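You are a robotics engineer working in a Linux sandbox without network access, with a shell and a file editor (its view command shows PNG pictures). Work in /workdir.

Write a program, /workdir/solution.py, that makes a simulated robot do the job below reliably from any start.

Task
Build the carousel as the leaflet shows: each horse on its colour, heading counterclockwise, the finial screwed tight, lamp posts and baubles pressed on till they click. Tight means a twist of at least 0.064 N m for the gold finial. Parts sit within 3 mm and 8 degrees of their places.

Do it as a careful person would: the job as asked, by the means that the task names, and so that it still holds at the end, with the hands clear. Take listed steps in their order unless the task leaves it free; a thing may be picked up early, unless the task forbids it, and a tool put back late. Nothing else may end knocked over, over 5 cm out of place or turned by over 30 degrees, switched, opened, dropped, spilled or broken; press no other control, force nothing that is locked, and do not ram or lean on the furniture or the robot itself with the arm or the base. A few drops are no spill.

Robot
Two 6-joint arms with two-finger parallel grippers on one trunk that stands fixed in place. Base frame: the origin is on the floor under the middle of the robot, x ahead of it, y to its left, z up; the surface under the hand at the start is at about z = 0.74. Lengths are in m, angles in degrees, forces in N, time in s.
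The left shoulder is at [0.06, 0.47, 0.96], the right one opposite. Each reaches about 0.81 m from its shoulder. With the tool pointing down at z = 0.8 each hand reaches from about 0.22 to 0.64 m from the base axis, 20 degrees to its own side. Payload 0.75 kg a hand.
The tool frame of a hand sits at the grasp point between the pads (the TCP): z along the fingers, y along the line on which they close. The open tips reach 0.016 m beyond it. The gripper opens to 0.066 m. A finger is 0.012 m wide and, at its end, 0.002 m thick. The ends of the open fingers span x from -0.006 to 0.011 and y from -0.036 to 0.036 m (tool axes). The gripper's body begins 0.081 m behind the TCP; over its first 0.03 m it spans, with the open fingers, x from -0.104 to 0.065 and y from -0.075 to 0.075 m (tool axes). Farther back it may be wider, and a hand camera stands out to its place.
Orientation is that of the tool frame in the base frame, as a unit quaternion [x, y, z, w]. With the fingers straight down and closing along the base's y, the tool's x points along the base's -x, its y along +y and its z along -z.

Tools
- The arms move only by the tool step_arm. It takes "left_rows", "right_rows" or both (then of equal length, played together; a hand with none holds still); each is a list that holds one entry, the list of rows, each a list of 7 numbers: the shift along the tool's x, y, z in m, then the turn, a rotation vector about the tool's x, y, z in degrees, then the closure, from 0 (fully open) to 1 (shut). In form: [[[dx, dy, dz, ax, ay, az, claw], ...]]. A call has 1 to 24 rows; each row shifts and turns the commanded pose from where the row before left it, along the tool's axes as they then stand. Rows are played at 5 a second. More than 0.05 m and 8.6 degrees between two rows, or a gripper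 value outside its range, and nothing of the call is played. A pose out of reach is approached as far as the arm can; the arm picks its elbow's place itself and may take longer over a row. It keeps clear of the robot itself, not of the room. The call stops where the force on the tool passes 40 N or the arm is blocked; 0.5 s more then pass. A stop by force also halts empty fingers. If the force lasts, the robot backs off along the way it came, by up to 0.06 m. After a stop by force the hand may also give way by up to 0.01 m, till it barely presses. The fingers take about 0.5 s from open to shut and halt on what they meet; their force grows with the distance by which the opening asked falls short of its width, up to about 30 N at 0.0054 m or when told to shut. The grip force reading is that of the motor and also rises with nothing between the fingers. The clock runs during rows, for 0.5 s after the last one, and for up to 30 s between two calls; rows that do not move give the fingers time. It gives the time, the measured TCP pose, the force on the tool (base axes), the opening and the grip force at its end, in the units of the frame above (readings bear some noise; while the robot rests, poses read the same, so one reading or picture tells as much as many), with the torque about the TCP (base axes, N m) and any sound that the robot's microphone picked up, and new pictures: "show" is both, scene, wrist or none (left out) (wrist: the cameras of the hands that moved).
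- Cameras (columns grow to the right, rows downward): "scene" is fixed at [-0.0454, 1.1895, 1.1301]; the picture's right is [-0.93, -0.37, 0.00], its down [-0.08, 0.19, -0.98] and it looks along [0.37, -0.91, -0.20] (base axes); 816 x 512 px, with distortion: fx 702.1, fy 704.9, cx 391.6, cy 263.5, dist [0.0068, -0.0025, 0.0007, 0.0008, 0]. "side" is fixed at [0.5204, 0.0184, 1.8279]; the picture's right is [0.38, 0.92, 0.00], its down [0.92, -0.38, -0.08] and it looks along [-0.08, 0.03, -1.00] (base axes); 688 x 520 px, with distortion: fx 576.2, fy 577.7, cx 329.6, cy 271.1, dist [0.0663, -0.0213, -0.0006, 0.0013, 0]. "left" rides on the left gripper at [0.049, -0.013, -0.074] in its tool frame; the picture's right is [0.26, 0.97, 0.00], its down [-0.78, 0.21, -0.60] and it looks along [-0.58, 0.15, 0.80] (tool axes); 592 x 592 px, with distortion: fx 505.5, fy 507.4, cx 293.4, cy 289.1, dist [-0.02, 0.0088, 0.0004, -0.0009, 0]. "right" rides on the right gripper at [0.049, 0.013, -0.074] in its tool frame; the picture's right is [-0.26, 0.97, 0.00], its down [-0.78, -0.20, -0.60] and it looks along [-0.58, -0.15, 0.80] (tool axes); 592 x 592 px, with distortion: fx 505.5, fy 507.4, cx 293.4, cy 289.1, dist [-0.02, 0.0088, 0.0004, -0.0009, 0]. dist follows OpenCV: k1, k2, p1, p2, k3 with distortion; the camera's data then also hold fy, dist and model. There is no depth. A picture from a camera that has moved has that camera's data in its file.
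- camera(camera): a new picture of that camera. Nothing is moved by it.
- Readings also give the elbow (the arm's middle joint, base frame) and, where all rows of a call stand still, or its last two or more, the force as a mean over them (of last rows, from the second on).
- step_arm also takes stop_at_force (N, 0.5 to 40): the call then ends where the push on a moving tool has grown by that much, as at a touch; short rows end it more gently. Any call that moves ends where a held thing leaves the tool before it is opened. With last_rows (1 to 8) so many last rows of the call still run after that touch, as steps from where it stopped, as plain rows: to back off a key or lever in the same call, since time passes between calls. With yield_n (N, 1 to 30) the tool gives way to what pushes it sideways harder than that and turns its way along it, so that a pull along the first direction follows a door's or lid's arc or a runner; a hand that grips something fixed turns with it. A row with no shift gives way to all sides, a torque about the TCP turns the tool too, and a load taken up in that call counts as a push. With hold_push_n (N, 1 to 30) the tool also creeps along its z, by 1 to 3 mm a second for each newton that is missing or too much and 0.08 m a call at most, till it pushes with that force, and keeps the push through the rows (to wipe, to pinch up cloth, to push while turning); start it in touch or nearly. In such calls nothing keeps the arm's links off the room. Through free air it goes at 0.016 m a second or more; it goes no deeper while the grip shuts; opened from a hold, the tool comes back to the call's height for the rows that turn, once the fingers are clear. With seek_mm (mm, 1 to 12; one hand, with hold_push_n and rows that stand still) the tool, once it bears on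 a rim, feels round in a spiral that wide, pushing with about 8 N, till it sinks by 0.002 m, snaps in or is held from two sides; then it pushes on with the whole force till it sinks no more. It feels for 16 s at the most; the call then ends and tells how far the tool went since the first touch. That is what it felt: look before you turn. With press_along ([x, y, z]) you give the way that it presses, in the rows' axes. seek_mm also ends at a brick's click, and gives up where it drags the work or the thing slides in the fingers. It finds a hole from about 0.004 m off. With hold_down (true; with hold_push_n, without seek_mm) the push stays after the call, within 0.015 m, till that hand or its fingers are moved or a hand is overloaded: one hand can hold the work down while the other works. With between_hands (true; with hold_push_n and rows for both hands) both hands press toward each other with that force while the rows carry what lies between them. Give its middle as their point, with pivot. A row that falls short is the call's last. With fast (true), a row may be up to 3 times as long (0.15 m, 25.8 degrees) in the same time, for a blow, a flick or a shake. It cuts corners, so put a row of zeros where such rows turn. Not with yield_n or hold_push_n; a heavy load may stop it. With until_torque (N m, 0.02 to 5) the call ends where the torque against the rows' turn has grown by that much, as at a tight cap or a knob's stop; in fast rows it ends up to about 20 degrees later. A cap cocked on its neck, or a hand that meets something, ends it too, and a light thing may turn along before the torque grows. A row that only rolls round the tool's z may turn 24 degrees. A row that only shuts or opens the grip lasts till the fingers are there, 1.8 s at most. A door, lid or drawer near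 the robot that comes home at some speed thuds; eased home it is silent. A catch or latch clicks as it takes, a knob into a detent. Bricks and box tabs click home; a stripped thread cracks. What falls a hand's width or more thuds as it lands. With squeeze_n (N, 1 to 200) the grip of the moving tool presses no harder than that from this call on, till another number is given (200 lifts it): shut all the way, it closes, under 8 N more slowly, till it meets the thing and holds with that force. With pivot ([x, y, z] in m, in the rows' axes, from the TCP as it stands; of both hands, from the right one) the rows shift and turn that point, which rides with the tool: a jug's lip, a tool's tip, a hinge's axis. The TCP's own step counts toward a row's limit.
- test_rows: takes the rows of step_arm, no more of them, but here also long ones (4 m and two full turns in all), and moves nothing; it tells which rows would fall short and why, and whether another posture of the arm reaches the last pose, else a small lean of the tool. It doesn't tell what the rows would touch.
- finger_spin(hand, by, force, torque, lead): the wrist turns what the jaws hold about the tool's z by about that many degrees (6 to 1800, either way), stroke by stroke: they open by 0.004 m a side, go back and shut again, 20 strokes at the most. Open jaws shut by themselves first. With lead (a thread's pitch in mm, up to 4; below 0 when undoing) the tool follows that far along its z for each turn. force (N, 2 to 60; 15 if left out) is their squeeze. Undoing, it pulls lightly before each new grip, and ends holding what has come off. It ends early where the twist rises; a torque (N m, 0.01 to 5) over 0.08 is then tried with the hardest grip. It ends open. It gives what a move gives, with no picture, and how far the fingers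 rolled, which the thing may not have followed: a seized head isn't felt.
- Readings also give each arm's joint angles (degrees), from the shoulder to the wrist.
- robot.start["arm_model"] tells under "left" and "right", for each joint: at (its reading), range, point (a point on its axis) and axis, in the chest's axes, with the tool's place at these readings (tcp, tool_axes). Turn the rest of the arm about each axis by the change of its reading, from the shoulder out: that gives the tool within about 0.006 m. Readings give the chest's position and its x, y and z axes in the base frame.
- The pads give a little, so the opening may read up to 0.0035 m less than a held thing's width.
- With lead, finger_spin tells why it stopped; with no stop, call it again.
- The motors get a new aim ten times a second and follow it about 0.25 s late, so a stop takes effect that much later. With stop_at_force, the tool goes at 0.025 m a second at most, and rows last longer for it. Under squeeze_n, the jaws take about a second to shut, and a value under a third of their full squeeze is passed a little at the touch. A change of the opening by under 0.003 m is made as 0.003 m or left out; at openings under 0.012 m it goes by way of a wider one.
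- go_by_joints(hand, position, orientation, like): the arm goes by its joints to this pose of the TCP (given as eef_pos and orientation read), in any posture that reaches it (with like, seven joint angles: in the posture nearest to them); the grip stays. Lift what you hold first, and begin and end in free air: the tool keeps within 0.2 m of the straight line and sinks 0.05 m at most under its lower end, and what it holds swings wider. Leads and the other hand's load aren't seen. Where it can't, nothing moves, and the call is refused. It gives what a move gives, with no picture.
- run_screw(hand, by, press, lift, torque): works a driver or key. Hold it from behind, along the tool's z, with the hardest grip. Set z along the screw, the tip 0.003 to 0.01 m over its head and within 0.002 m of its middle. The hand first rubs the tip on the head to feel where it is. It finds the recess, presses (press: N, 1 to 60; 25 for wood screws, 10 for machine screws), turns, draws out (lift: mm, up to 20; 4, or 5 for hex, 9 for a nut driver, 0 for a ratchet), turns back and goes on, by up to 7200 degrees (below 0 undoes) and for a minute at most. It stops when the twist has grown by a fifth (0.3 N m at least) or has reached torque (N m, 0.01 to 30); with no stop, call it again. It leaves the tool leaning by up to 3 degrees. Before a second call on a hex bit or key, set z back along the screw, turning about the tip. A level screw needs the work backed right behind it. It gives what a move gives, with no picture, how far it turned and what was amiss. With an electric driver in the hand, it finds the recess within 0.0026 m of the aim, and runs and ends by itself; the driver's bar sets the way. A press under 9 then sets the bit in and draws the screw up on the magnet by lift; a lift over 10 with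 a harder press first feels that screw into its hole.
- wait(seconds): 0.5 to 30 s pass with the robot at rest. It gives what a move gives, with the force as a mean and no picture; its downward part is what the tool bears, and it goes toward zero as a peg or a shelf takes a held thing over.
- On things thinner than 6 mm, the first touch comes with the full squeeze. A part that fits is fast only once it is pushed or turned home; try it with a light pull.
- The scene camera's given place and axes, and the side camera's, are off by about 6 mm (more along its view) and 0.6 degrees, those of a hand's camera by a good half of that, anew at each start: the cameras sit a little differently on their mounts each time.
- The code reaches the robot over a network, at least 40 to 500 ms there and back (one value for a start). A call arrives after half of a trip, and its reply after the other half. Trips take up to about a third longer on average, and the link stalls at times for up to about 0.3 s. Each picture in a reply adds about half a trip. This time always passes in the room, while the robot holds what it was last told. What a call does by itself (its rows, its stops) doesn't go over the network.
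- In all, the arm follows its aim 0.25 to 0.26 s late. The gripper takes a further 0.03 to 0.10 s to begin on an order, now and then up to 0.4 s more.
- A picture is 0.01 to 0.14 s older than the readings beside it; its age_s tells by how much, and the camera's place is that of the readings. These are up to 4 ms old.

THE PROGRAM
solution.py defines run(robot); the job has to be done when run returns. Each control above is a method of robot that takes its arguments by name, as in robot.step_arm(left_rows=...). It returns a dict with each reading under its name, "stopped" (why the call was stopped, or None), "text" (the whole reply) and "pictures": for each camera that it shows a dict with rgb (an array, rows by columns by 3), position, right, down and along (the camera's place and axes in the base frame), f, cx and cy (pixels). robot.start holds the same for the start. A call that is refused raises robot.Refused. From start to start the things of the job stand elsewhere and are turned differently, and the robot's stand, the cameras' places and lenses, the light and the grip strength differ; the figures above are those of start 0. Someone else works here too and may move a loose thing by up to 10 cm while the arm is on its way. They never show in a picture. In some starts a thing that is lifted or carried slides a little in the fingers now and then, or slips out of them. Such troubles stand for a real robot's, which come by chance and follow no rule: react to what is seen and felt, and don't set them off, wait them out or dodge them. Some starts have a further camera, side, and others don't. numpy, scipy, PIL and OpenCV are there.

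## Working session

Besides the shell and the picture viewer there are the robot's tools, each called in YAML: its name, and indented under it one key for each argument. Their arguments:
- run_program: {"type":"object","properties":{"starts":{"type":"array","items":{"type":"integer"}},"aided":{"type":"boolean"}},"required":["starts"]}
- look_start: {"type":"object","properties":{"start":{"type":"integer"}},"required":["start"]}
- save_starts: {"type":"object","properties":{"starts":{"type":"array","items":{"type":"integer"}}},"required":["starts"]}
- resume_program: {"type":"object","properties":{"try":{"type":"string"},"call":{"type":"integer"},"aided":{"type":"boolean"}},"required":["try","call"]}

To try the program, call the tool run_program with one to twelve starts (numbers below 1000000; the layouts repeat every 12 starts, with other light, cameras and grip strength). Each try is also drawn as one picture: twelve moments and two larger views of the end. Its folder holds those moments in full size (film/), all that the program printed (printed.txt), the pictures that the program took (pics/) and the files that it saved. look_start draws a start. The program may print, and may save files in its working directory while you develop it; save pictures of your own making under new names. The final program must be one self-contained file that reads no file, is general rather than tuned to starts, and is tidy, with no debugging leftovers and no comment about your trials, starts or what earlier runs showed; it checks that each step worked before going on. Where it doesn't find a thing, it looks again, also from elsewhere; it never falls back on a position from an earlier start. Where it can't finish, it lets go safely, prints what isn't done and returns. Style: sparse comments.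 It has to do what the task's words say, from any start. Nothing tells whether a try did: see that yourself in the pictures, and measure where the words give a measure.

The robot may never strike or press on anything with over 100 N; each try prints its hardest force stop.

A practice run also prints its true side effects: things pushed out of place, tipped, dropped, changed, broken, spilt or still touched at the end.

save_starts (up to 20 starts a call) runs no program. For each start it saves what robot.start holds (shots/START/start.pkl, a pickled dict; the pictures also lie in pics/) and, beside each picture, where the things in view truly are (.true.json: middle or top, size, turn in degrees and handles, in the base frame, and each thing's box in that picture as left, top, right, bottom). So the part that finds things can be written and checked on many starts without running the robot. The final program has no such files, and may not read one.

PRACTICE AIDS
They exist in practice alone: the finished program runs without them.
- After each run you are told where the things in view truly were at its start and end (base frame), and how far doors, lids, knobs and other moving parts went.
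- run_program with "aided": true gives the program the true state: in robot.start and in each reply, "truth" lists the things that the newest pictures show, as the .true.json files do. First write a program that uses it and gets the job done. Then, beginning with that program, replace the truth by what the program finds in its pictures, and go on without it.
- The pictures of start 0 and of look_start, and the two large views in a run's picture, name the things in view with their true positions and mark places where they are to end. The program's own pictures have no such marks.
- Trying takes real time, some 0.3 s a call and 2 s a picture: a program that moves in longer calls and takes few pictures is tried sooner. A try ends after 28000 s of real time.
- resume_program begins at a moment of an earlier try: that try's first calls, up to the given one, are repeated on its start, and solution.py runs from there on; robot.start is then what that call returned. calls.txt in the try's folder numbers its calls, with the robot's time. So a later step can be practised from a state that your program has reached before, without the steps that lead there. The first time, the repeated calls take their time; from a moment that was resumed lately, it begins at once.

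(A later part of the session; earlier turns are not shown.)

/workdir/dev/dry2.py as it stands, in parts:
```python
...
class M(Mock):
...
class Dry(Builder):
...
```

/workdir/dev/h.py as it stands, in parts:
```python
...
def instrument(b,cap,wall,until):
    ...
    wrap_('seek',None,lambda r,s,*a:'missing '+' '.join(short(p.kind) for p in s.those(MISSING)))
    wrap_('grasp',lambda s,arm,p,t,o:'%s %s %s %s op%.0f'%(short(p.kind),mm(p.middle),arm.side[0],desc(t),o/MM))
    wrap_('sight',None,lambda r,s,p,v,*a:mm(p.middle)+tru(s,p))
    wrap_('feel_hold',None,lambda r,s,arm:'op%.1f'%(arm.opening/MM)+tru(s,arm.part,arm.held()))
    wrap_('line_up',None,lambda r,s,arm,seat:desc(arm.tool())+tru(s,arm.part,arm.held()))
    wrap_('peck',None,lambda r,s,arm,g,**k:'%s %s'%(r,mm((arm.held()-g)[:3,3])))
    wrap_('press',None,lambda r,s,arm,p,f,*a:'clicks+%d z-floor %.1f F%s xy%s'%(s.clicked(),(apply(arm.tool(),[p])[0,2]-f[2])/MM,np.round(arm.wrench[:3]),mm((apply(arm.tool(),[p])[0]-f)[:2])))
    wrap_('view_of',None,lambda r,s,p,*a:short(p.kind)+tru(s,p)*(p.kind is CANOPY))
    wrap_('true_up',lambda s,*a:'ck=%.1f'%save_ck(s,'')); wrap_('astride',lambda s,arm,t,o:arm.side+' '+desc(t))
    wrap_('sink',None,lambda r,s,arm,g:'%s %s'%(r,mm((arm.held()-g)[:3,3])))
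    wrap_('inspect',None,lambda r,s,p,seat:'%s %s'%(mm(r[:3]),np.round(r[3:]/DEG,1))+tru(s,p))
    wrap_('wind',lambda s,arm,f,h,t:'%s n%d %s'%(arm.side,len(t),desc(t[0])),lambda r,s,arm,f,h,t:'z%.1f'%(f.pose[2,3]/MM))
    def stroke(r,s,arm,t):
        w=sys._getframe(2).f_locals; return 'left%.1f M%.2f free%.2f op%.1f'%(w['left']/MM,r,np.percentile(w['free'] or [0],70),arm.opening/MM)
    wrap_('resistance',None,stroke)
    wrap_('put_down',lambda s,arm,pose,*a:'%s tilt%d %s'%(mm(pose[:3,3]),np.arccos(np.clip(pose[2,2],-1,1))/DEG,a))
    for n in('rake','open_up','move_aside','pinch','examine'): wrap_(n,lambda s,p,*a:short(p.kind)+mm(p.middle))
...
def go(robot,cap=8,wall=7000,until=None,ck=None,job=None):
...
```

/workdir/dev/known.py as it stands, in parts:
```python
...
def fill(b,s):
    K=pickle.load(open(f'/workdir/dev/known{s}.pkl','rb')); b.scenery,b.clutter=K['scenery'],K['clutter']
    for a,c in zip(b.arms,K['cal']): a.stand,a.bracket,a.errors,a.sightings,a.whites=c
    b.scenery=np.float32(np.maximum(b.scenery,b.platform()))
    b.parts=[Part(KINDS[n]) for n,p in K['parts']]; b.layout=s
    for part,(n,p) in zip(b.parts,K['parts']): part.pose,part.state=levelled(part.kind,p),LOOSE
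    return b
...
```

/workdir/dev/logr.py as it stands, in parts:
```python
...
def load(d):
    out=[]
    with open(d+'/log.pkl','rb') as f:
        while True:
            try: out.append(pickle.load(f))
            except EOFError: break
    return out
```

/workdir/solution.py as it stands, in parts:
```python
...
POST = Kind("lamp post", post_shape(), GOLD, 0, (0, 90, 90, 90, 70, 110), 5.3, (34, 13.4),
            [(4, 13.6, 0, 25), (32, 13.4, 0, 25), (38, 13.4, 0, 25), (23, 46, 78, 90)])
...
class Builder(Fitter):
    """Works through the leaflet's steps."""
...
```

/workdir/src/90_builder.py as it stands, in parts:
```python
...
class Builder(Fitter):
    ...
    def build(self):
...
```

```bash
cd /workdir; cat > dev/stub_x41.py <<'E'
import sys,os
sys.path.insert(0,'/workdir/dev')
from h import *
_press=Builder.press
def press(s,arm,*a):
    if not(arm.part and arm.part.kind is POST): _press(s,arm,*a)
Builder.press=press
def run(robot):
    go(robot,cap=14,wall=4000,until=4)
E
cp dev/stub_x41.py solution.py; cp -r src src_bak19
```

```text
(no output)
```

run_program:
  starts: [192,193,194,195,196,197,198,199,200,201,202,203]
  aided: true

```text
start 192: the program ran to its end; ended at 573 s after 315 calls; force stops 0; side effects: none; picture: runs/041_start192/film.png
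truly, at the start (base frame, m): pink horse middle [0.371, -0.019, 0.784], turned 127.0 degrees; teal horse middle [0.383, 0.048, 0.784], turned -172.0 degrees; purple horse middle [0.53, -0.045, 0.789], turned -90.0 degrees; white horse middle [0.31, -0.138, 0.784], turned 173.0 degrees; lower column middle [0.474, -0.33, 0.765], turned -93.0 degrees; upper column middle [0.53, -0.195, 0.797], turned -90.0 degrees; striped canopy middle [0.39, 0.314, 0.772], turned -11.0 degrees; lamp post middle [0.653, -0.068, 0.753], turned -6.0 degrees; lamp post middle [0.578, -0.094, 0.759], turned -20.0 degrees; lamp post middle [0.605, 0.199, 0.759], turned -74.0 degrees; lamp post middle [0.578, -0.155, 0.759], turned 57.0 degrees; gold finial middle [0.404, 0.19, 0.752], turned 78.0 degrees; purple bauble middle [0.572, 0.396, 0.76], turned 142.0 degrees; purple bauble middle [0.627, 0.343, 0.763], turned -90.0 degrees; purple bauble middle [0.629, 0.073, 0.76], turned -143.0 degrees; purple bauble middle [0.666, 0.113, 0.748], turned -91.0 degrees
truly, at the end (base frame, m): pink horse middle [0.371, -0.019, 0.784], turned 127.0 degrees; teal horse middle [0.352, 0.081, 0.784], turned -2.0 degrees; purple horse middle [0.53, -0.045, 0.789], turned -90.0 degrees; white horse middle [0.31, -0.138, 0.784], turned 173.0 degrees; lower column middle [0.474, -0.33, 0.765], turned -93.0 degrees; upper column middle [0.53, -0.195, 0.797], turned -90.0 degrees; striped canopy middle [0.39, 0.314, 0.772], turned -11.0 degrees; lamp post middle [0.654, -0.068, 0.753], turned -2.0 degrees; lamp post middle [0.578, -0.094, 0.759], turned -20.0 degrees; lamp post middle [0.605, 0.199, 0.759], turned -74.0 degrees; lamp post middle [0.572, 0.147, 0.814], turned 169.0 degrees; gold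 finial middle [0.404, 0.19, 0.752], turned 78.0 degrees; purple bauble middle [0.572, 0.396, 0.76], turned 142.0 degrees; purple bauble middle [0.627, 0.343, 0.763], turned -90.0 degrees; purple bauble middle [0.297, 0.022, 0.748], turned -154.0 degrees; purple bauble middle [0.529, 0.336, 0.76], turned -88.0 degrees
done 0 t573  51, in g
    if before: ev(name+' '+before(s,*a,**k)); depth[0]+=1
                           ~~~~~~^^^^^^^^^^
TypeError: instrument.<locals>.<lambda>() takes 4 positional arguments but 5 were given

start 193: the program ran to its end; ended at 547 s after 274 calls; force stops 0; side effects: none; picture: runs/041_start193/film.png
truly, at the start (base frame, m): pink horse middle [0.318, -0.239, 0.784], turned -108.0 degrees; teal horse middle [0.355, -0.107, 0.784], turned 8.0 degrees; purple horse middle [0.53, -0.245, 0.789], turned -90.0 degrees; white horse middle [0.325, -0.159, 0.784], turned -109.0 degrees; lower column middle [0.462, -0.452, 0.765], turned -54.0 degrees; upper column middle [0.355, -0.412, 0.757], turned -67.0 degrees; striped canopy middle [0.427, 0.092, 0.775], turned 3.0 degrees; lamp post middle [0.629, -0.318, 0.759], turned -18.0 degrees; lamp post middle [0.676, -0.306, 0.747], turned 38.0 degrees; lamp post middle [0.642, -0.192, 0.759], turned 58.0 degrees; lamp post middle [0.606, -0.402, 0.759], turned -65.0 degrees; gold finial middle [0.498, 0.212, 0.764], turned -125.0 degrees; purple bauble middle [0.565, 0.167, 0.76], turned 21.0 degrees; purple bauble middle [0.629, 0.172, 0.76], turned 72.0 degrees; purple bauble middle [0.638, -0.081, 0.76], turned -20.0 degrees; purple bauble middle [0.602, 0.09, 0.76], turned -58.0 degrees
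truly, at the end (base frame, m): pink horse middle [0.318, -0.239, 0.784], turned -108.0 degrees; teal horse middle [0.333, -0.038, 0.784], turned -1.0 degrees; purple horse middle [0.53, -0.245, 0.789], turned -90.0 degrees; white horse middle [0.325, -0.159, 0.784], turned -109.0 degrees; lower column middle [0.462, -0.452, 0.765], turned -54.0 degrees; upper column middle [0.355, -0.412, 0.757], turned -67.0 degrees; striped canopy middle [0.427, 0.092, 0.775], turned 3.0 degrees; lamp post middle [0.572, -0.053, 0.814], turned -166.0 degrees; lamp post middle [0.676, -0.306, 0.747], turned 38.0 degrees; lamp post middle [0.642, -0.192, 0.759], turned 58.0 degrees; lamp post middle [0.606, -0.402, 0.759], turned -65.0 degrees; gold finial middle [0.498, 0.212, 0.764], turned -125.0 degrees; purple bauble middle [0.565, 0.167, 0.76], turned 21.0 degrees; purple bauble middle [0.512, 0.291, 0.748], turned -103.0 degrees; purple bauble middle [0.296, 0.123, 0.748], turned -44.0 degrees; purple bauble middle [0.3, 0.05, 0.751], turned 81.0 degrees
done 0 t547  51, in g
    if before: ev(name+' '+before(s,*a,**k)); depth[0]+=1
                           ~~~~~~^^^^^^^^^^
TypeError: instrument.<locals>.<lambda>() takes 4 positional arguments but 5 were given

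start 194: the program ran to its end; ended at 330 s after 169 calls; force stops 0; side effects: none; picture: runs/041_start194/film.png
truly, at the start (base frame, m): pink horse middle [0.345, -0.15, 0.784], turned 109.0 degrees; teal horse middle [0.322, -0.049, 0.784], turned -11.0 degrees; purple horse middle [0.358, 0.06, 0.784], turned 22.0 degrees; white horse middle [0.38, 0.003, 0.784], turned -103.0 degrees; lower column middle [0.37, -0.184, 0.757], turned 96.0 degrees; upper column middle [0.53, -0.195, 0.797], turned -90.0 degrees; striped canopy middle [0.51, 0.28, 0.775], turned -90.0 degrees; lamp post middle [0.644, 0.205, 0.759], turned -1.0 degrees; lamp post middle [0.62, -0.033, 0.759], turned -63.0 degrees; lamp post middle [0.558, -0.124, 0.759], turned 64.0 degrees; lamp post middle [0.655, -0.138, 0.753], turned -15.0 degrees; gold finial middle [0.389, 0.24, 0.752], turned -166.0 degrees; purple bauble middle [0.6, 0.386, 0.76], turned -147.0 degrees; purple bauble middle [0.627, 0.343, 0.763], turned -90.0 degrees; purple bauble middle [0.649, 0.311, 0.76], turned -89.0 degrees; purple bauble middle [0.627, 0.239, 0.763], turned -90.0 degrees
truly, at the end (base frame, m): pink horse middle [0.345, -0.15, 0.784], turned 109.0 degrees; teal horse middle [0.322, -0.049, 0.784], turned -11.0 degrees; purple horse middle [0.358, 0.06, 0.784], turned 22.0 degrees; white horse middle [0.38, 0.003, 0.784], turned -103.0 degrees; lower column middle [0.37, -0.184, 0.757], turned 96.0 degrees; upper column middle [0.53, -0.195, 0.797], turned -90.0 degrees; striped canopy middle [0.51, 0.28, 0.775], turned -90.0 degrees; lamp post middle [0.644, 0.205, 0.759], turned -1.0 degrees; lamp post middle [0.62, -0.033, 0.759], turned -63.0 degrees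; lamp post middle [0.572, 0.147, 0.814], turned 118.0 degrees; lamp post middle [0.655, -0.138, 0.753], turned -15.0 degrees; gold finial middle [0.389, 0.24, 0.752], turned -166.0 degrees; purple bauble middle [0.6, 0.386, 0.76], turned -147.0 degrees; purple bauble middle [0.627, 0.343, 0.763], turned -90.0 degrees; purple bauble middle [0.53, 0.492, 0.748], turned 60.0 degrees; purple bauble middle [0.35, 0.139, 0.751], turned 162.0 degrees
done 0 t329  51, in g
    if before: ev(name+' '+before(s,*a,**k)); depth[0]+=1
                           ~~~~~~^^^^^^^^^^
TypeError: instrument.<locals>.<lambda>() takes 4 positional arguments but 5 were given

start 195: the program ran to its end; ended at 533 s after 298 calls; force stops 0; side effects: none; picture: runs/041_start195/film.png
truly, at the start (base frame, m): pink horse middle [0.465, -0.33, 0.789], turned -90.0 degrees; teal horse middle [0.367, -0.179, 0.784], turned -165.0 degrees; purple horse middle [0.357, -0.128, 0.784], turned -171.0 degrees; white horse middle [0.53, -0.33, 0.789], turned -90.0 degrees; lower column middle [0.448, -0.455, 0.765], turned 107.0 degrees; upper column middle [0.329, -0.313, 0.792], turned -138.0 degrees; striped canopy middle [0.468, 0.081, 0.775], turned 105.0 degrees; lamp post middle [0.664, -0.267, 0.747], turned -12.0 degrees; lamp post middle [0.636, -0.108, 0.759], turned 29.0 degrees; lamp post middle [0.642, -0.144, 0.757], turned 25.0 degrees; lamp post middle [0.653, -0.39, 0.755], turned -14.0 degrees; gold finial middle [0.536, 0.221, 0.764], turned -2.0 degrees; purple bauble middle [0.569, 0.195, 0.76], turned -167.0 degrees; purple bauble middle [0.627, 0.184, 0.76], turned -134.0 degrees; purple bauble middle [0.593, 0.114, 0.76], turned -75.0 degrees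; purple bauble middle [0.59, -0.201, 0.76], turned -106.0 degrees
truly, at the end (base frame, m): pink horse middle [0.465, -0.329, 0.789], turned -90.0 degrees; teal horse middle [0.367, -0.179, 0.784], turned -165.0 degrees; purple horse middle [0.459, -0.562, 0.784], turned 0.0 degrees; white horse middle [0.53, -0.329, 0.789], turned -90.0 degrees; lower column middle [0.448, -0.455, 0.765], turned 107.0 degrees; upper column middle [0.329, -0.313, 0.792], turned -138.0 degrees; striped canopy middle [0.468, 0.081, 0.775], turned 105.0 degrees; lamp post middle [0.664, -0.267, 0.747], turned -12.0 degrees; lamp post middle [0.587, -0.02, 0.759], turned 29.0 degrees; lamp post middle [0.572, -0.053, 0.814], turned -164.0 degrees; lamp post middle [0.653, -0.39, 0.755], turned -14.0 degrees; gold finial middle [0.536, 0.221, 0.764], turned -2.0 degrees; purple bauble middle [0.569, 0.195, 0.76], turned -167.0 degrees; purple bauble middle [0.345, 0.126, 0.748], turned 104.0 degrees; purple bauble middle [0.518, 0.291, 0.751], turned -148.0 degrees; purple bauble middle [0.318, 0.059, 0.748], turned -104.0 degrees
done 0 t533  51, in g
    if before: ev(name+' '+before(s,*a,**k)); depth[0]+=1
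                           ~~~~~~^^^^^^^^^^
TypeError: instrument.<locals>.<lambda>() takes 4 positional arguments but 5 were given

start 196: the program ran to its end; ended at 314 s after 173 calls; force stops 0; side effects: none; picture: runs/041_start196/film.png
truly, at the start (base frame, m): pink horse middle [0.403, -0.268, 0.784], turned 68.0 degrees; teal horse middle [0.465, -0.145, 0.789], turned -90.0 degrees; purple horse middle [0.53, -0.145, 0.789], turned -90.0 degrees; white horse middle [0.53, -0.23, 0.789], turned -90.0 degrees; lower column middle [0.329, -0.373, 0.765], turned -146.0 degrees; upper column middle [0.341, -0.063, 0.792], turned 151.0 degrees; striped canopy middle [0.51, 0.18, 0.775], turned -90.0 degrees; lamp post middle [0.656, -0.185, 0.753], turned -60.0 degrees; lamp post middle [0.625, -0.068, 0.759], turned -22.0 degrees; lamp post middle [0.64, -0.222, 0.759], turned -74.0 degrees; lamp post middle [0.615, -0.302, 0.759], turned -3.0 degrees; gold finial middle [0.475, 0.308, 0.764], turned -32.0 degrees; purple bauble middle [0.611, 0.281, 0.76], turned 17.0 degrees; purple bauble middle [0.564, 0.297, 0.76], turned 66.0 degrees; purple bauble middle [0.682, 0.232, 0.748], turned 82.0 degrees; purple bauble middle [0.637, 0.094, 0.76], turned -37.0 degrees
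truly, at the end (base frame, m): pink horse middle [0.403, -0.268, 0.784], turned 68.0 degrees; teal horse middle [0.465, -0.145, 0.789], turned -90.0 degrees; purple horse middle [0.53, -0.145, 0.789], turned -90.0 degrees; white horse middle [0.53, -0.23, 0.789], turned -90.0 degrees; lower column middle [0.329, -0.373, 0.765], turned -146.0 degrees; upper column middle [0.341, -0.063, 0.792], turned 151.0 degrees; striped canopy middle [0.51, 0.18, 0.775], turned -90.0 degrees; lamp post middle [0.656, -0.185, 0.753], turned -70.0 degrees; lamp post middle [0.625, -0.068, 0.759], turned -22.0 degrees; lamp post middle [0.64, -0.222, 0.759], turned -74.0 degrees; lamp post middle [0.572, 0.047, 0.814], turned 72.0 degrees; gold finial middle [0.475, 0.308, 0.764], turned -32.0 degrees; purple bauble middle [0.611, 0.281, 0.76], turned 17.0 degrees; purple bauble middle [0.564, 0.297, 0.76], turned 66.0 degrees; purple bauble middle [0.352, 0.091, 0.748], turned -89.0 degrees; purple bauble middle [0.293, 0.052, 0.748], turned -103.0 degrees
done 0 t314  51, in g
    if before: ev(name+' '+before(s,*a,**k)); depth[0]+=1
                           ~~~~~~^^^^^^^^^^
TypeError: instrument.<locals>.<lambda>() takes 4 positional arguments but 5 were given

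start 197: the program ran to its end; ended at 668 s after 315 calls; force stops 0; side effects: none; picture: runs/041_start197/film.png
truly, at the start (base frame, m): pink horse middle [0.465, -0.23, 0.789], turned -90.0 degrees; teal horse middle [0.357, 0.0, 0.784], turned 0.0 degrees; purple horse middle [0.402, -0.081, 0.784], turned -87.0 degrees; white horse middle [0.53, -0.23, 0.789], turned -90.0 degrees; lower column middle [0.414, -0.408, 0.765], turned 160.0 degrees; upper column middle [0.342, -0.184, 0.757], turned 81.0 degrees; striped canopy middle [0.422, 0.226, 0.775], turned 16.0 degrees; lamp post middle [0.566, -0.174, 0.759], turned 9.0 degrees; lamp post middle [0.662, -0.084, 0.747], turned 0.0 degrees; lamp post middle [0.667, -0.178, 0.747], turned -28.0 degrees; lamp post middle [0.59, -0.267, 0.759], turned -14.0 degrees; gold finial middle [0.511, 0.344, 0.749], turned -162.0 degrees; purple bauble middle [0.601, 0.297, 0.76], turned 120.0 degrees; purple bauble middle [0.626, 0.233, 0.76], turned -10.0 degrees; purple bauble middle [0.631, 0.013, 0.76], turned -102.0 degrees; purple bauble middle [0.671, 0.133, 0.748], turned 112.0 degrees
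truly, at the end (base frame, m): pink horse middle [0.346, -0.113, 0.784], turned -1.0 degrees; teal horse middle [0.456, 0.439, 0.784], turned 89.0 degrees; purple horse middle [0.402, -0.081, 0.784], turned -87.0 degrees; white horse middle [0.53, -0.23, 0.789], turned -90.0 degrees; lower column middle [0.414, -0.408, 0.765], turned 160.0 degrees; upper column middle [0.342, -0.184, 0.757], turned 81.0 degrees; striped canopy middle [0.422, 0.226, 0.775], turned 16.0 degrees; lamp post middle [0.566, -0.174, 0.759], turned 9.0 degrees; lamp post middle [0.663, -0.15, 0.747], turned -1.0 degrees; lamp post middle [0.572, 0.047, 0.814], turned 113.0 degrees; lamp post middle [0.59, -0.267, 0.759], turned -14.0 degrees; gold finial middle [0.511, 0.344, 0.749], turned -162.0 degrees; purple bauble middle [0.601, 0.297, 0.76], turned 120.0 degrees; purple bauble middle [0.349, 0.092, 0.748], turned 180.0 degrees; purple bauble middle [0.354, 0.025, 0.751], turned 164.0 degrees; purple bauble middle [0.285, 0.04, 0.748], turned -36.0 degrees
done 0 t668  51, in g
    if before: ev(name+' '+before(s,*a,**k)); depth[0]+=1
                           ~~~~~~^^^^^^^^^^
TypeError: instrument.<locals>.<lambda>() takes 4 positional arguments but 5 were given

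start 198: the program ran to its end; ended at 545 s after 301 calls; force stops 0; side effects: none; picture: runs/041_start198/film.png
truly, at the start (base frame, m): pink horse middle [0.357, -0.256, 0.784], turned -129.0 degrees; teal horse middle [0.353, -0.022, 0.784], turned 3.0 degrees; purple horse middle [0.405, -0.149, 0.784], turned -46.0 degrees; white horse middle [0.343, -0.086, 0.784], turned -165.0 degrees; lower column middle [0.451, -0.403, 0.765], turned 129.0 degrees; upper column middle [0.53, -0.295, 0.797], turned -90.0 degrees; striped canopy middle [0.396, 0.218, 0.772], turned -94.0 degrees; lamp post middle [0.644, 0.066, 0.759], turned -47.0 degrees; lamp post middle [0.592, -0.216, 0.759], turned -76.0 degrees; lamp post middle [0.559, -0.217, 0.759], turned -43.0 degrees; lamp post middle [0.635, -0.3, 0.759], turned -29.0 degrees; gold finial middle [0.509, 0.359, 0.752], turned -173.0 degrees; purple bauble middle [0.627, 0.295, 0.763], turned -90.0 degrees; purple bauble middle [0.591, 0.278, 0.76], turned -4.0 degrees; purple bauble middle [0.662, 0.105, 0.748], turned 35.0 degrees; purple bauble middle [0.623, -0.149, 0.76], turned 114.0 degrees
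truly, at the end (base frame, m): pink horse middle [0.357, -0.256, 0.784], turned -129.0 degrees; teal horse middle [0.438, 0.448, 0.784], turned 150.0 degrees; purple horse middle [0.405, -0.149, 0.784], turned -46.0 degrees; white horse middle [0.343, -0.086, 0.784], turned -165.0 degrees; lower column middle [0.451, -0.403, 0.765], turned 129.0 degrees; upper column middle [0.53, -0.295, 0.797], turned -90.0 degrees; striped canopy middle [0.396, 0.218, 0.772], turned -94.0 degrees; lamp post middle [0.342, 0.083, 0.747], turned -88.0 degrees; lamp post middle [0.592, -0.216, 0.759], turned -76.0 degrees; lamp post middle [0.572, 0.047, 0.814], turned 173.0 degrees; lamp post middle [0.635, -0.3, 0.759], turned -29.0 degrees; gold finial middle [0.509, 0.359, 0.752], turned -173.0 degrees; purple bauble middle [0.627, 0.295, 0.763], turned -90.0 degrees; purple bauble middle [0.591, 0.278, 0.76], turned -4.0 degrees; purple bauble middle [0.291, 0.02, 0.748], turned -64.0 degrees; purple bauble middle [0.282, -0.047, 0.748], turned 16.0 degrees
done 0 t545  51, in g
    if before: ev(name+' '+before(s,*a,**k)); depth[0]+=1
                           ~~~~~~^^^^^^^^^^
TypeError: instrument.<locals>.<lambda>() takes 4 positional arguments but 5 were given

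start 199: the program ran to its end; ended at 312 s after 153 calls; force stops 0; side effects: none; picture: runs/041_start199/film.png
truly, at the start (base frame, m): pink horse middle [0.411, -0.026, 0.784], turned 45.0 degrees; teal horse middle [0.412, 0.04, 0.784], turned 43.0 degrees; purple horse middle [0.406, -0.172, 0.784], turned -7.0 degrees; white horse middle [0.403, -0.133, 0.784], turned -170.0 degrees; lower column middle [0.47, -0.279, 0.765], turned 88.0 degrees; upper column middle [0.53, -0.195, 0.797], turned -90.0 degrees; striped canopy middle [0.447, 0.307, 0.775], turned 107.0 degrees; lamp post middle [0.601, -0.048, 0.759], turned -144.0 degrees; lamp post middle [0.565, -0.089, 0.759], turned -65.0 degrees; lamp post middle [0.622, -0.085, 0.759], turned -26.0 degrees; lamp post middle [0.634, -0.186, 0.759], turned 68.0 degrees; gold finial middle [0.552, 0.473, 0.749], turned 177.0 degrees; purple bauble middle [0.598, 0.362, 0.76], turned -37.0 degrees; purple bauble middle [0.583, 0.398, 0.76], turned -165.0 degrees; purple bauble middle [0.637, -0.044, 0.76], turned 77.0 degrees; purple bauble middle [0.571, 0.288, 0.76], turned -107.0 degrees
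truly, at the end (base frame, m): pink horse middle [0.411, -0.026, 0.784], turned 45.0 degrees; teal horse middle [0.412, 0.04, 0.784], turned 43.0 degrees; purple horse middle [0.406, -0.172, 0.784], turned -7.0 degrees; white horse middle [0.403, -0.133, 0.784], turned -170.0 degrees; lower column middle [0.47, -0.279, 0.765], turned 88.0 degrees; upper column middle [0.53, -0.195, 0.797], turned -90.0 degrees; striped canopy middle [0.447, 0.307, 0.775], turned 107.0 degrees; lamp post middle [0.601, -0.048, 0.759], turned -144.0 degrees; lamp post middle [0.572, 0.147, 0.814], turned 132.0 degrees; lamp post middle [0.622, -0.085, 0.759], turned -26.0 degrees; lamp post middle [0.634, -0.186, 0.759], turned 68.0 degrees; gold finial middle [0.552, 0.473, 0.749], turned 177.0 degrees; purple bauble middle [0.598, 0.362, 0.76], turned -37.0 degrees; purple bauble middle [0.583, 0.398, 0.76], turned -165.0 degrees; purple bauble middle [0.357, 0.097, 0.748], turned 107.0 degrees; purple bauble middle [0.571, 0.288, 0.76], turned -107.0 degrees
done 0 t312  51, in g
    if before: ev(name+' '+before(s,*a,**k)); depth[0]+=1
                           ~~~~~~^^^^^^^^^^
TypeError: instrument.<locals>.<lambda>() takes 4 positional arguments but 5 were given

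start 200: the program ran to its end; ended at 534 s after 263 calls; force stops 0; side effects: none; picture: runs/041_start200/film.png
truly, at the start (base frame, m): pink horse middle [0.333, -0.226, 0.784], turned 164.0 degrees; teal horse middle [0.346, -0.063, 0.784], turned -31.0 degrees; purple horse middle [0.292, -0.125, 0.784], turned 37.0 degrees; white horse middle [0.53, -0.23, 0.789], turned -90.0 degrees; lower column middle [0.401, -0.328, 0.765], turned 119.0 degrees; upper column middle [0.53, -0.295, 0.797], turned -90.0 degrees; striped canopy middle [0.51, 0.18, 0.775], turned -90.0 degrees; lamp post middle [0.557, -0.162, 0.759], turned 9.0 degrees; lamp post middle [0.663, -0.085, 0.753], turned 29.0 degrees; lamp post middle [0.635, -0.199, 0.759], turned 4.0 degrees; lamp post middle [0.573, -0.277, 0.759], turned 59.0 degrees; gold finial middle [0.51, 0.295, 0.769], turned -90.0 degrees; purple bauble middle [0.593, 0.289, 0.76], turned 138.0 degrees; purple bauble middle [0.659, 0.24, 0.751], turned 18.0 degrees; purple bauble middle [0.662, 0.075, 0.748], turned 81.0 degrees; purple bauble middle [0.575, -0.11, 0.76], turned 162.0 degrees
truly, at the end (base frame, m): pink horse middle [0.333, -0.226, 0.784], turned 164.0 degrees; teal horse middle [0.483, 0.417, 0.784], turned 150.0 degrees; purple horse middle [0.292, -0.125, 0.784], turned 37.0 degrees; white horse middle [0.53, -0.23, 0.789], turned -90.0 degrees; lower column middle [0.401, -0.328, 0.765], turned 119.0 degrees; upper column middle [0.53, -0.295, 0.797], turned -90.0 degrees; striped canopy middle [0.51, 0.18, 0.775], turned -90.0 degrees; lamp post middle [0.572, 0.047, 0.814], turned 118.0 degrees; lamp post middle [0.663, -0.085, 0.753], turned 30.0 degrees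; lamp post middle [0.635, -0.199, 0.759], turned 4.0 degrees; lamp post middle [0.573, -0.277, 0.759], turned 59.0 degrees; gold finial middle [0.51, 0.295, 0.769], turned -90.0 degrees; purple bauble middle [0.593, 0.289, 0.76], turned 138.0 degrees; purple bauble middle [0.353, 0.097, 0.751], turned 12.0 degrees; purple bauble middle [0.292, 0.079, 0.748], turned 166.0 degrees; purple bauble middle [0.295, 0.011, 0.748], turned -167.0 degrees
done 0 t533  51, in g
    if before: ev(name+' '+before(s,*a,**k)); depth[0]+=1
                           ~~~~~~^^^^^^^^^^
TypeError: instrument.<locals>.<lambda>() takes 4 positional arguments but 5 were given

start 201: the program ran to its end; ended at 497 s after 237 calls; force stops 0; side effects: none; picture: runs/041_start201/film.png
truly, at the start (base frame, m): pink horse middle [0.386, -0.015, 0.784], turned 70.0 degrees; teal horse middle [0.465, -0.145, 0.789], turned -90.0 degrees; purple horse middle [0.342, -0.16, 0.784], turned 114.0 degrees; white horse middle [0.53, -0.23, 0.789], turned -90.0 degrees; lower column middle [0.431, -0.381, 0.757], turned -5.0 degrees; upper column middle [0.53, -0.295, 0.797], turned -90.0 degrees; striped canopy middle [0.406, 0.203, 0.773], turned 93.0 degrees; lamp post middle [0.577, 0.113, 0.759], turned 35.0 degrees; lamp post middle [0.555, -0.183, 0.759], turned 83.0 degrees; lamp post middle [0.651, -0.153, 0.755], turned 6.0 degrees; lamp post middle [0.558, -0.255, 0.759], turned -55.0 degrees; gold finial middle [0.41, 0.088, 0.749], turned 105.0 degrees; purple bauble middle [0.584, 0.232, 0.76], turned -172.0 degrees; purple bauble middle [0.634, 0.276, 0.76], turned -100.0 degrees; purple bauble middle [0.642, 0.027, 0.76], turned -60.0 degrees; purple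 bauble middle [0.585, -0.125, 0.76], turned 156.0 degrees
truly, at the end (base frame, m): pink horse middle [0.321, -0.031, 0.784], turned 151.0 degrees; teal horse middle [0.465, -0.145, 0.789], turned -90.0 degrees; purple horse middle [0.342, -0.16, 0.784], turned 114.0 degrees; white horse middle [0.53, -0.23, 0.789], turned -90.0 degrees; lower column middle [0.431, -0.381, 0.757], turned -5.0 degrees; upper column middle [0.53, -0.295, 0.797], turned -90.0 degrees; striped canopy middle [0.406, 0.203, 0.773], turned 93.0 degrees; lamp post middle [0.572, 0.047, 0.814], turned 141.0 degrees; lamp post middle [0.555, -0.183, 0.759], turned 83.0 degrees; lamp post middle [0.651, -0.153, 0.755], turned 6.0 degrees; lamp post middle [0.558, -0.255, 0.759], turned -55.0 degrees; gold finial middle [0.41, 0.088, 0.749], turned 105.0 degrees; purple bauble middle [0.584, 0.232, 0.76], turned -172.0 degrees; purple bauble middle [0.634, 0.276, 0.76], turned -100.0 degrees; purple bauble middle [0.53, 0.389, 0.751], turned -75.0 degrees; purple bauble middle [0.328, 0.077, 0.748], turned -149.0 degrees
done 0 t497  51, in g
    if before: ev(name+' '+before(s,*a,**k)); depth[0]+=1
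                           ~~~~~~^^^^^^^^^^
TypeError: instrument.<locals>.<lambda>() takes 4 positional arguments but 5 were given

start 202: the program ran to its end; ended at 817 s after 407 calls; force stops 0; side effects: none; picture: runs/041_start202/film.png
truly, at the start (base frame, m): pink horse middle [0.465, -0.33, 0.789], turned -90.0 degrees; teal horse middle [0.353, -0.358, 0.784], turned -132.0 degrees; purple horse middle [0.53, -0.245, 0.789], turned -90.0 degrees; white horse middle [0.409, -0.142, 0.784], turned -89.0 degrees; lower column middle [0.335, -0.426, 0.765], turned 145.0 degrees; upper column middle [0.33, -0.144, 0.792], turned -158.0 degrees; striped canopy middle [0.51, 0.08, 0.775], turned -90.0 degrees; lamp post middle [0.645, -0.139, 0.759], turned -38.0 degrees; lamp post middle [0.635, -0.051, 0.759], turned 67.0 degrees; lamp post middle [0.597, -0.205, 0.759], turned -11.0 degrees; lamp post middle [0.625, -0.373, 0.759], turned -20.0 degrees; gold finial middle [0.462, 0.202, 0.764], turned 78.0 degrees; purple bauble middle [0.598, 0.19, 0.76], turned -122.0 degrees; purple bauble middle [0.612, 0.152, 0.76], turned -23.0 degrees; purple bauble middle [0.677, 0.144, 0.748], turned -25.0 degrees; purple bauble middle [0.674, -0.213, 0.748], turned 178.0 degrees
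truly, at the end (base frame, m): pink horse middle [0.326, 0.16, 0.746], turned -179.0 degrees; teal horse middle [0.353, -0.358, 0.784], turned -132.0 degrees; purple horse middle [0.53, -0.244, 0.789], turned -90.0 degrees; white horse middle [0.409, -0.142, 0.784], turned -89.0 degrees; lower column middle [0.335, -0.426, 0.765], turned 145.0 degrees; upper column middle [0.33, -0.144, 0.792], turned -158.0 degrees; striped canopy middle [0.535, 0.064, 0.775], turned -90.0 degrees; lamp post middle [0.572, -0.053, 0.814], turned -164.0 degrees; lamp post middle [0.625, 0.029, 0.759], turned -59.0 degrees; lamp post middle [0.597, -0.205, 0.759], turned -11.0 degrees; lamp post middle [0.625, -0.373, 0.759], turned -20.0 degrees; gold finial middle [0.462, 0.202, 0.764], turned 78.0 degrees; purple bauble middle [0.598, 0.19, 0.76], turned -122.0 degrees; purple bauble middle [0.311, 0.057, 0.748], turned -105.0 degrees; purple bauble middle [0.507, 0.291, 0.748], turned 78.0 degrees; purple bauble middle [0.315, -0.067, 0.748], turned 87.0 degrees
done 0 t817  51, in g
    if before: ev(name+' '+before(s,*a,**k)); depth[0]+=1
                           ~~~~~~^^^^^^^^^^
TypeError: instrument.<locals>.<lambda>() takes 4 positional arguments but 5 were given

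start 203: the program ran to its end; ended at 431 s after 232 calls; force stops 0; side effects: none; picture: runs/041_start203/film.png
truly, at the start (base frame, m): pink horse middle [0.465, -0.33, 0.789], turned -90.0 degrees; teal horse middle [0.405, -0.218, 0.784], turned -37.0 degrees; purple horse middle [0.365, -0.373, 0.784], turned -63.0 degrees; white horse middle [0.53, -0.33, 0.789], turned -90.0 degrees; lower column middle [0.472, -0.478, 0.765], turned -68.0 degrees; upper column middle [0.338, -0.098, 0.757], turned -109.0 degrees; striped canopy middle [0.51, 0.08, 0.775], turned -90.0 degrees; lamp post middle [0.571, -0.21, 0.759], turned -52.0 degrees; lamp post middle [0.569, -0.243, 0.759], turned 79.0 degrees; lamp post middle [0.612, -0.221, 0.759], turned 12.0 degrees; lamp post middle [0.608, -0.394, 0.759], turned -60.0 degrees; gold finial middle [0.547, 0.258, 0.757], turned 91.0 degrees; purple bauble middle [0.606, 0.209, 0.76], turned -130.0 degrees; purple bauble middle [0.612, 0.151, 0.76], turned -35.0 degrees; purple bauble middle [0.639, -0.063, 0.76], turned -92.0 degrees; purple bauble middle [0.641, -0.14, 0.76], turned 56.0 degrees
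truly, at the end (base frame, m): pink horse middle [0.324, -0.021, 0.784], turned -120.0 degrees; teal horse middle [0.405, -0.218, 0.784], turned -37.0 degrees; purple horse middle [0.365, -0.373, 0.784], turned -63.0 degrees; white horse middle [0.53, -0.329, 0.789], turned -90.0 degrees; lower column middle [0.472, -0.478, 0.765], turned -68.0 degrees; upper column middle [0.338, -0.098, 0.757], turned -109.0 degrees; striped canopy middle [0.51, 0.08, 0.775], turned -90.0 degrees; lamp post middle [0.571, -0.21, 0.759], turned -52.0 degrees; lamp post middle [0.572, -0.053, 0.814], turned 143.0 degrees; lamp post middle [0.612, -0.221, 0.759], turned 12.0 degrees; lamp post middle [0.608, -0.394, 0.759], turned -60.0 degrees; gold finial middle [0.547, 0.258, 0.757], turned 91.0 degrees; purple bauble middle [0.606, 0.209, 0.76], turned -130.0 degrees; purple bauble middle [0.408, 0.107, 0.748], turned -107.0 degrees; purple bauble middle [0.48, -0.282, 0.76], turned -108.0 degrees; purple bauble middle [0.313, 0.063, 0.748], turned 120.0 degrees
done 0 t431  51, in g
    if before: ev(name+' '+before(s,*a,**k)); depth[0]+=1
                           ~~~~~~^^^^^^^^^^
TypeError: instrument.<locals>.<lambda>() takes 4 positional arguments but 5 were given
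```

```bash
cd /workdir/dev; sed -i "s/wrap_('astride',lambda s,arm,t,o:/wrap_('astride',lambda s,arm,t,*o:/" h.py
cat > /tmp/dryh.py <<'E'
import sys,os
sys.path.insert(0,'/workdir/dev'); os.chdir('/workdir/dev')
from dry2 import *
import h
r=M(7); r.start=pickle.load(open('/workdir/dev/known7.pkl','rb'))['start']; b=fill(Dry(r),7); b.O=None
os.makedirs('/tmp/dh',exist_ok=True); os.chdir('/tmp/dh')
h.save_ck=lambda *a:0.0; h.now=lambda b:0.0; h.hook=lambda b:None
h.instrument(b,5,500,2)
try: b.build()
except h.Stop as e: print('stop',e)
E
timeout 400 python3 /tmp/dryh.py 2>&1 | tail -25 | cut -c1-200
```

```text
# sight -> (-192.0,-21.5,-43.2)
# feel_hold -> op12.4
# line_up -> az 7 lean 54 roll 0 camover
# peck -> True (-0.1,0.0,2.5)
# sink -> True (-0.7,1.0,-3.5)
# press -> clicks+0 z-floor -0.5 F[0. 0. 0.] xy(-0.7,1.0)
# view_of -> post
# inspect -> (0.0,0.0,0.0) [0. 0. 0.]
# pinch post(47.0,47.0,23.0)
# astride left az -59 lean 15 roll 0 camover
# press -> clicks+1 z-floor 10.6 F[0. 0. 0.] xy(-0.0,0.0)
# step 1 post ck=0.0 cpu8 wall7 mem205
# grasp post (97.2,-184.5,-30.7) r az 63 lean 27 roll 0 camunder op24
# sight -> (97.2,-184.5,-30.7)
# feel_hold -> op12.4
# line_up -> az 75 lean 61 roll 0 camover
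# peck -> True (0.0,0.1,2.4)
# sink -> True (-1.3,-0.7,-5.4)
# press -> clicks+0 z-floor -2.4 F[0. 0. 0.] xy(-1.3,-0.7)
# view_of -> post
# inspect -> (0.0,0.0,0.0) [0. 0. 0.]
# pinch post(47.0,-47.0,23.0)
# astride left az -52 lean 24 roll 0 camover
# press -> clicks+1 z-floor 10.5 F[0. 0. 0.] xy(0.0,0.0)
stop until
```

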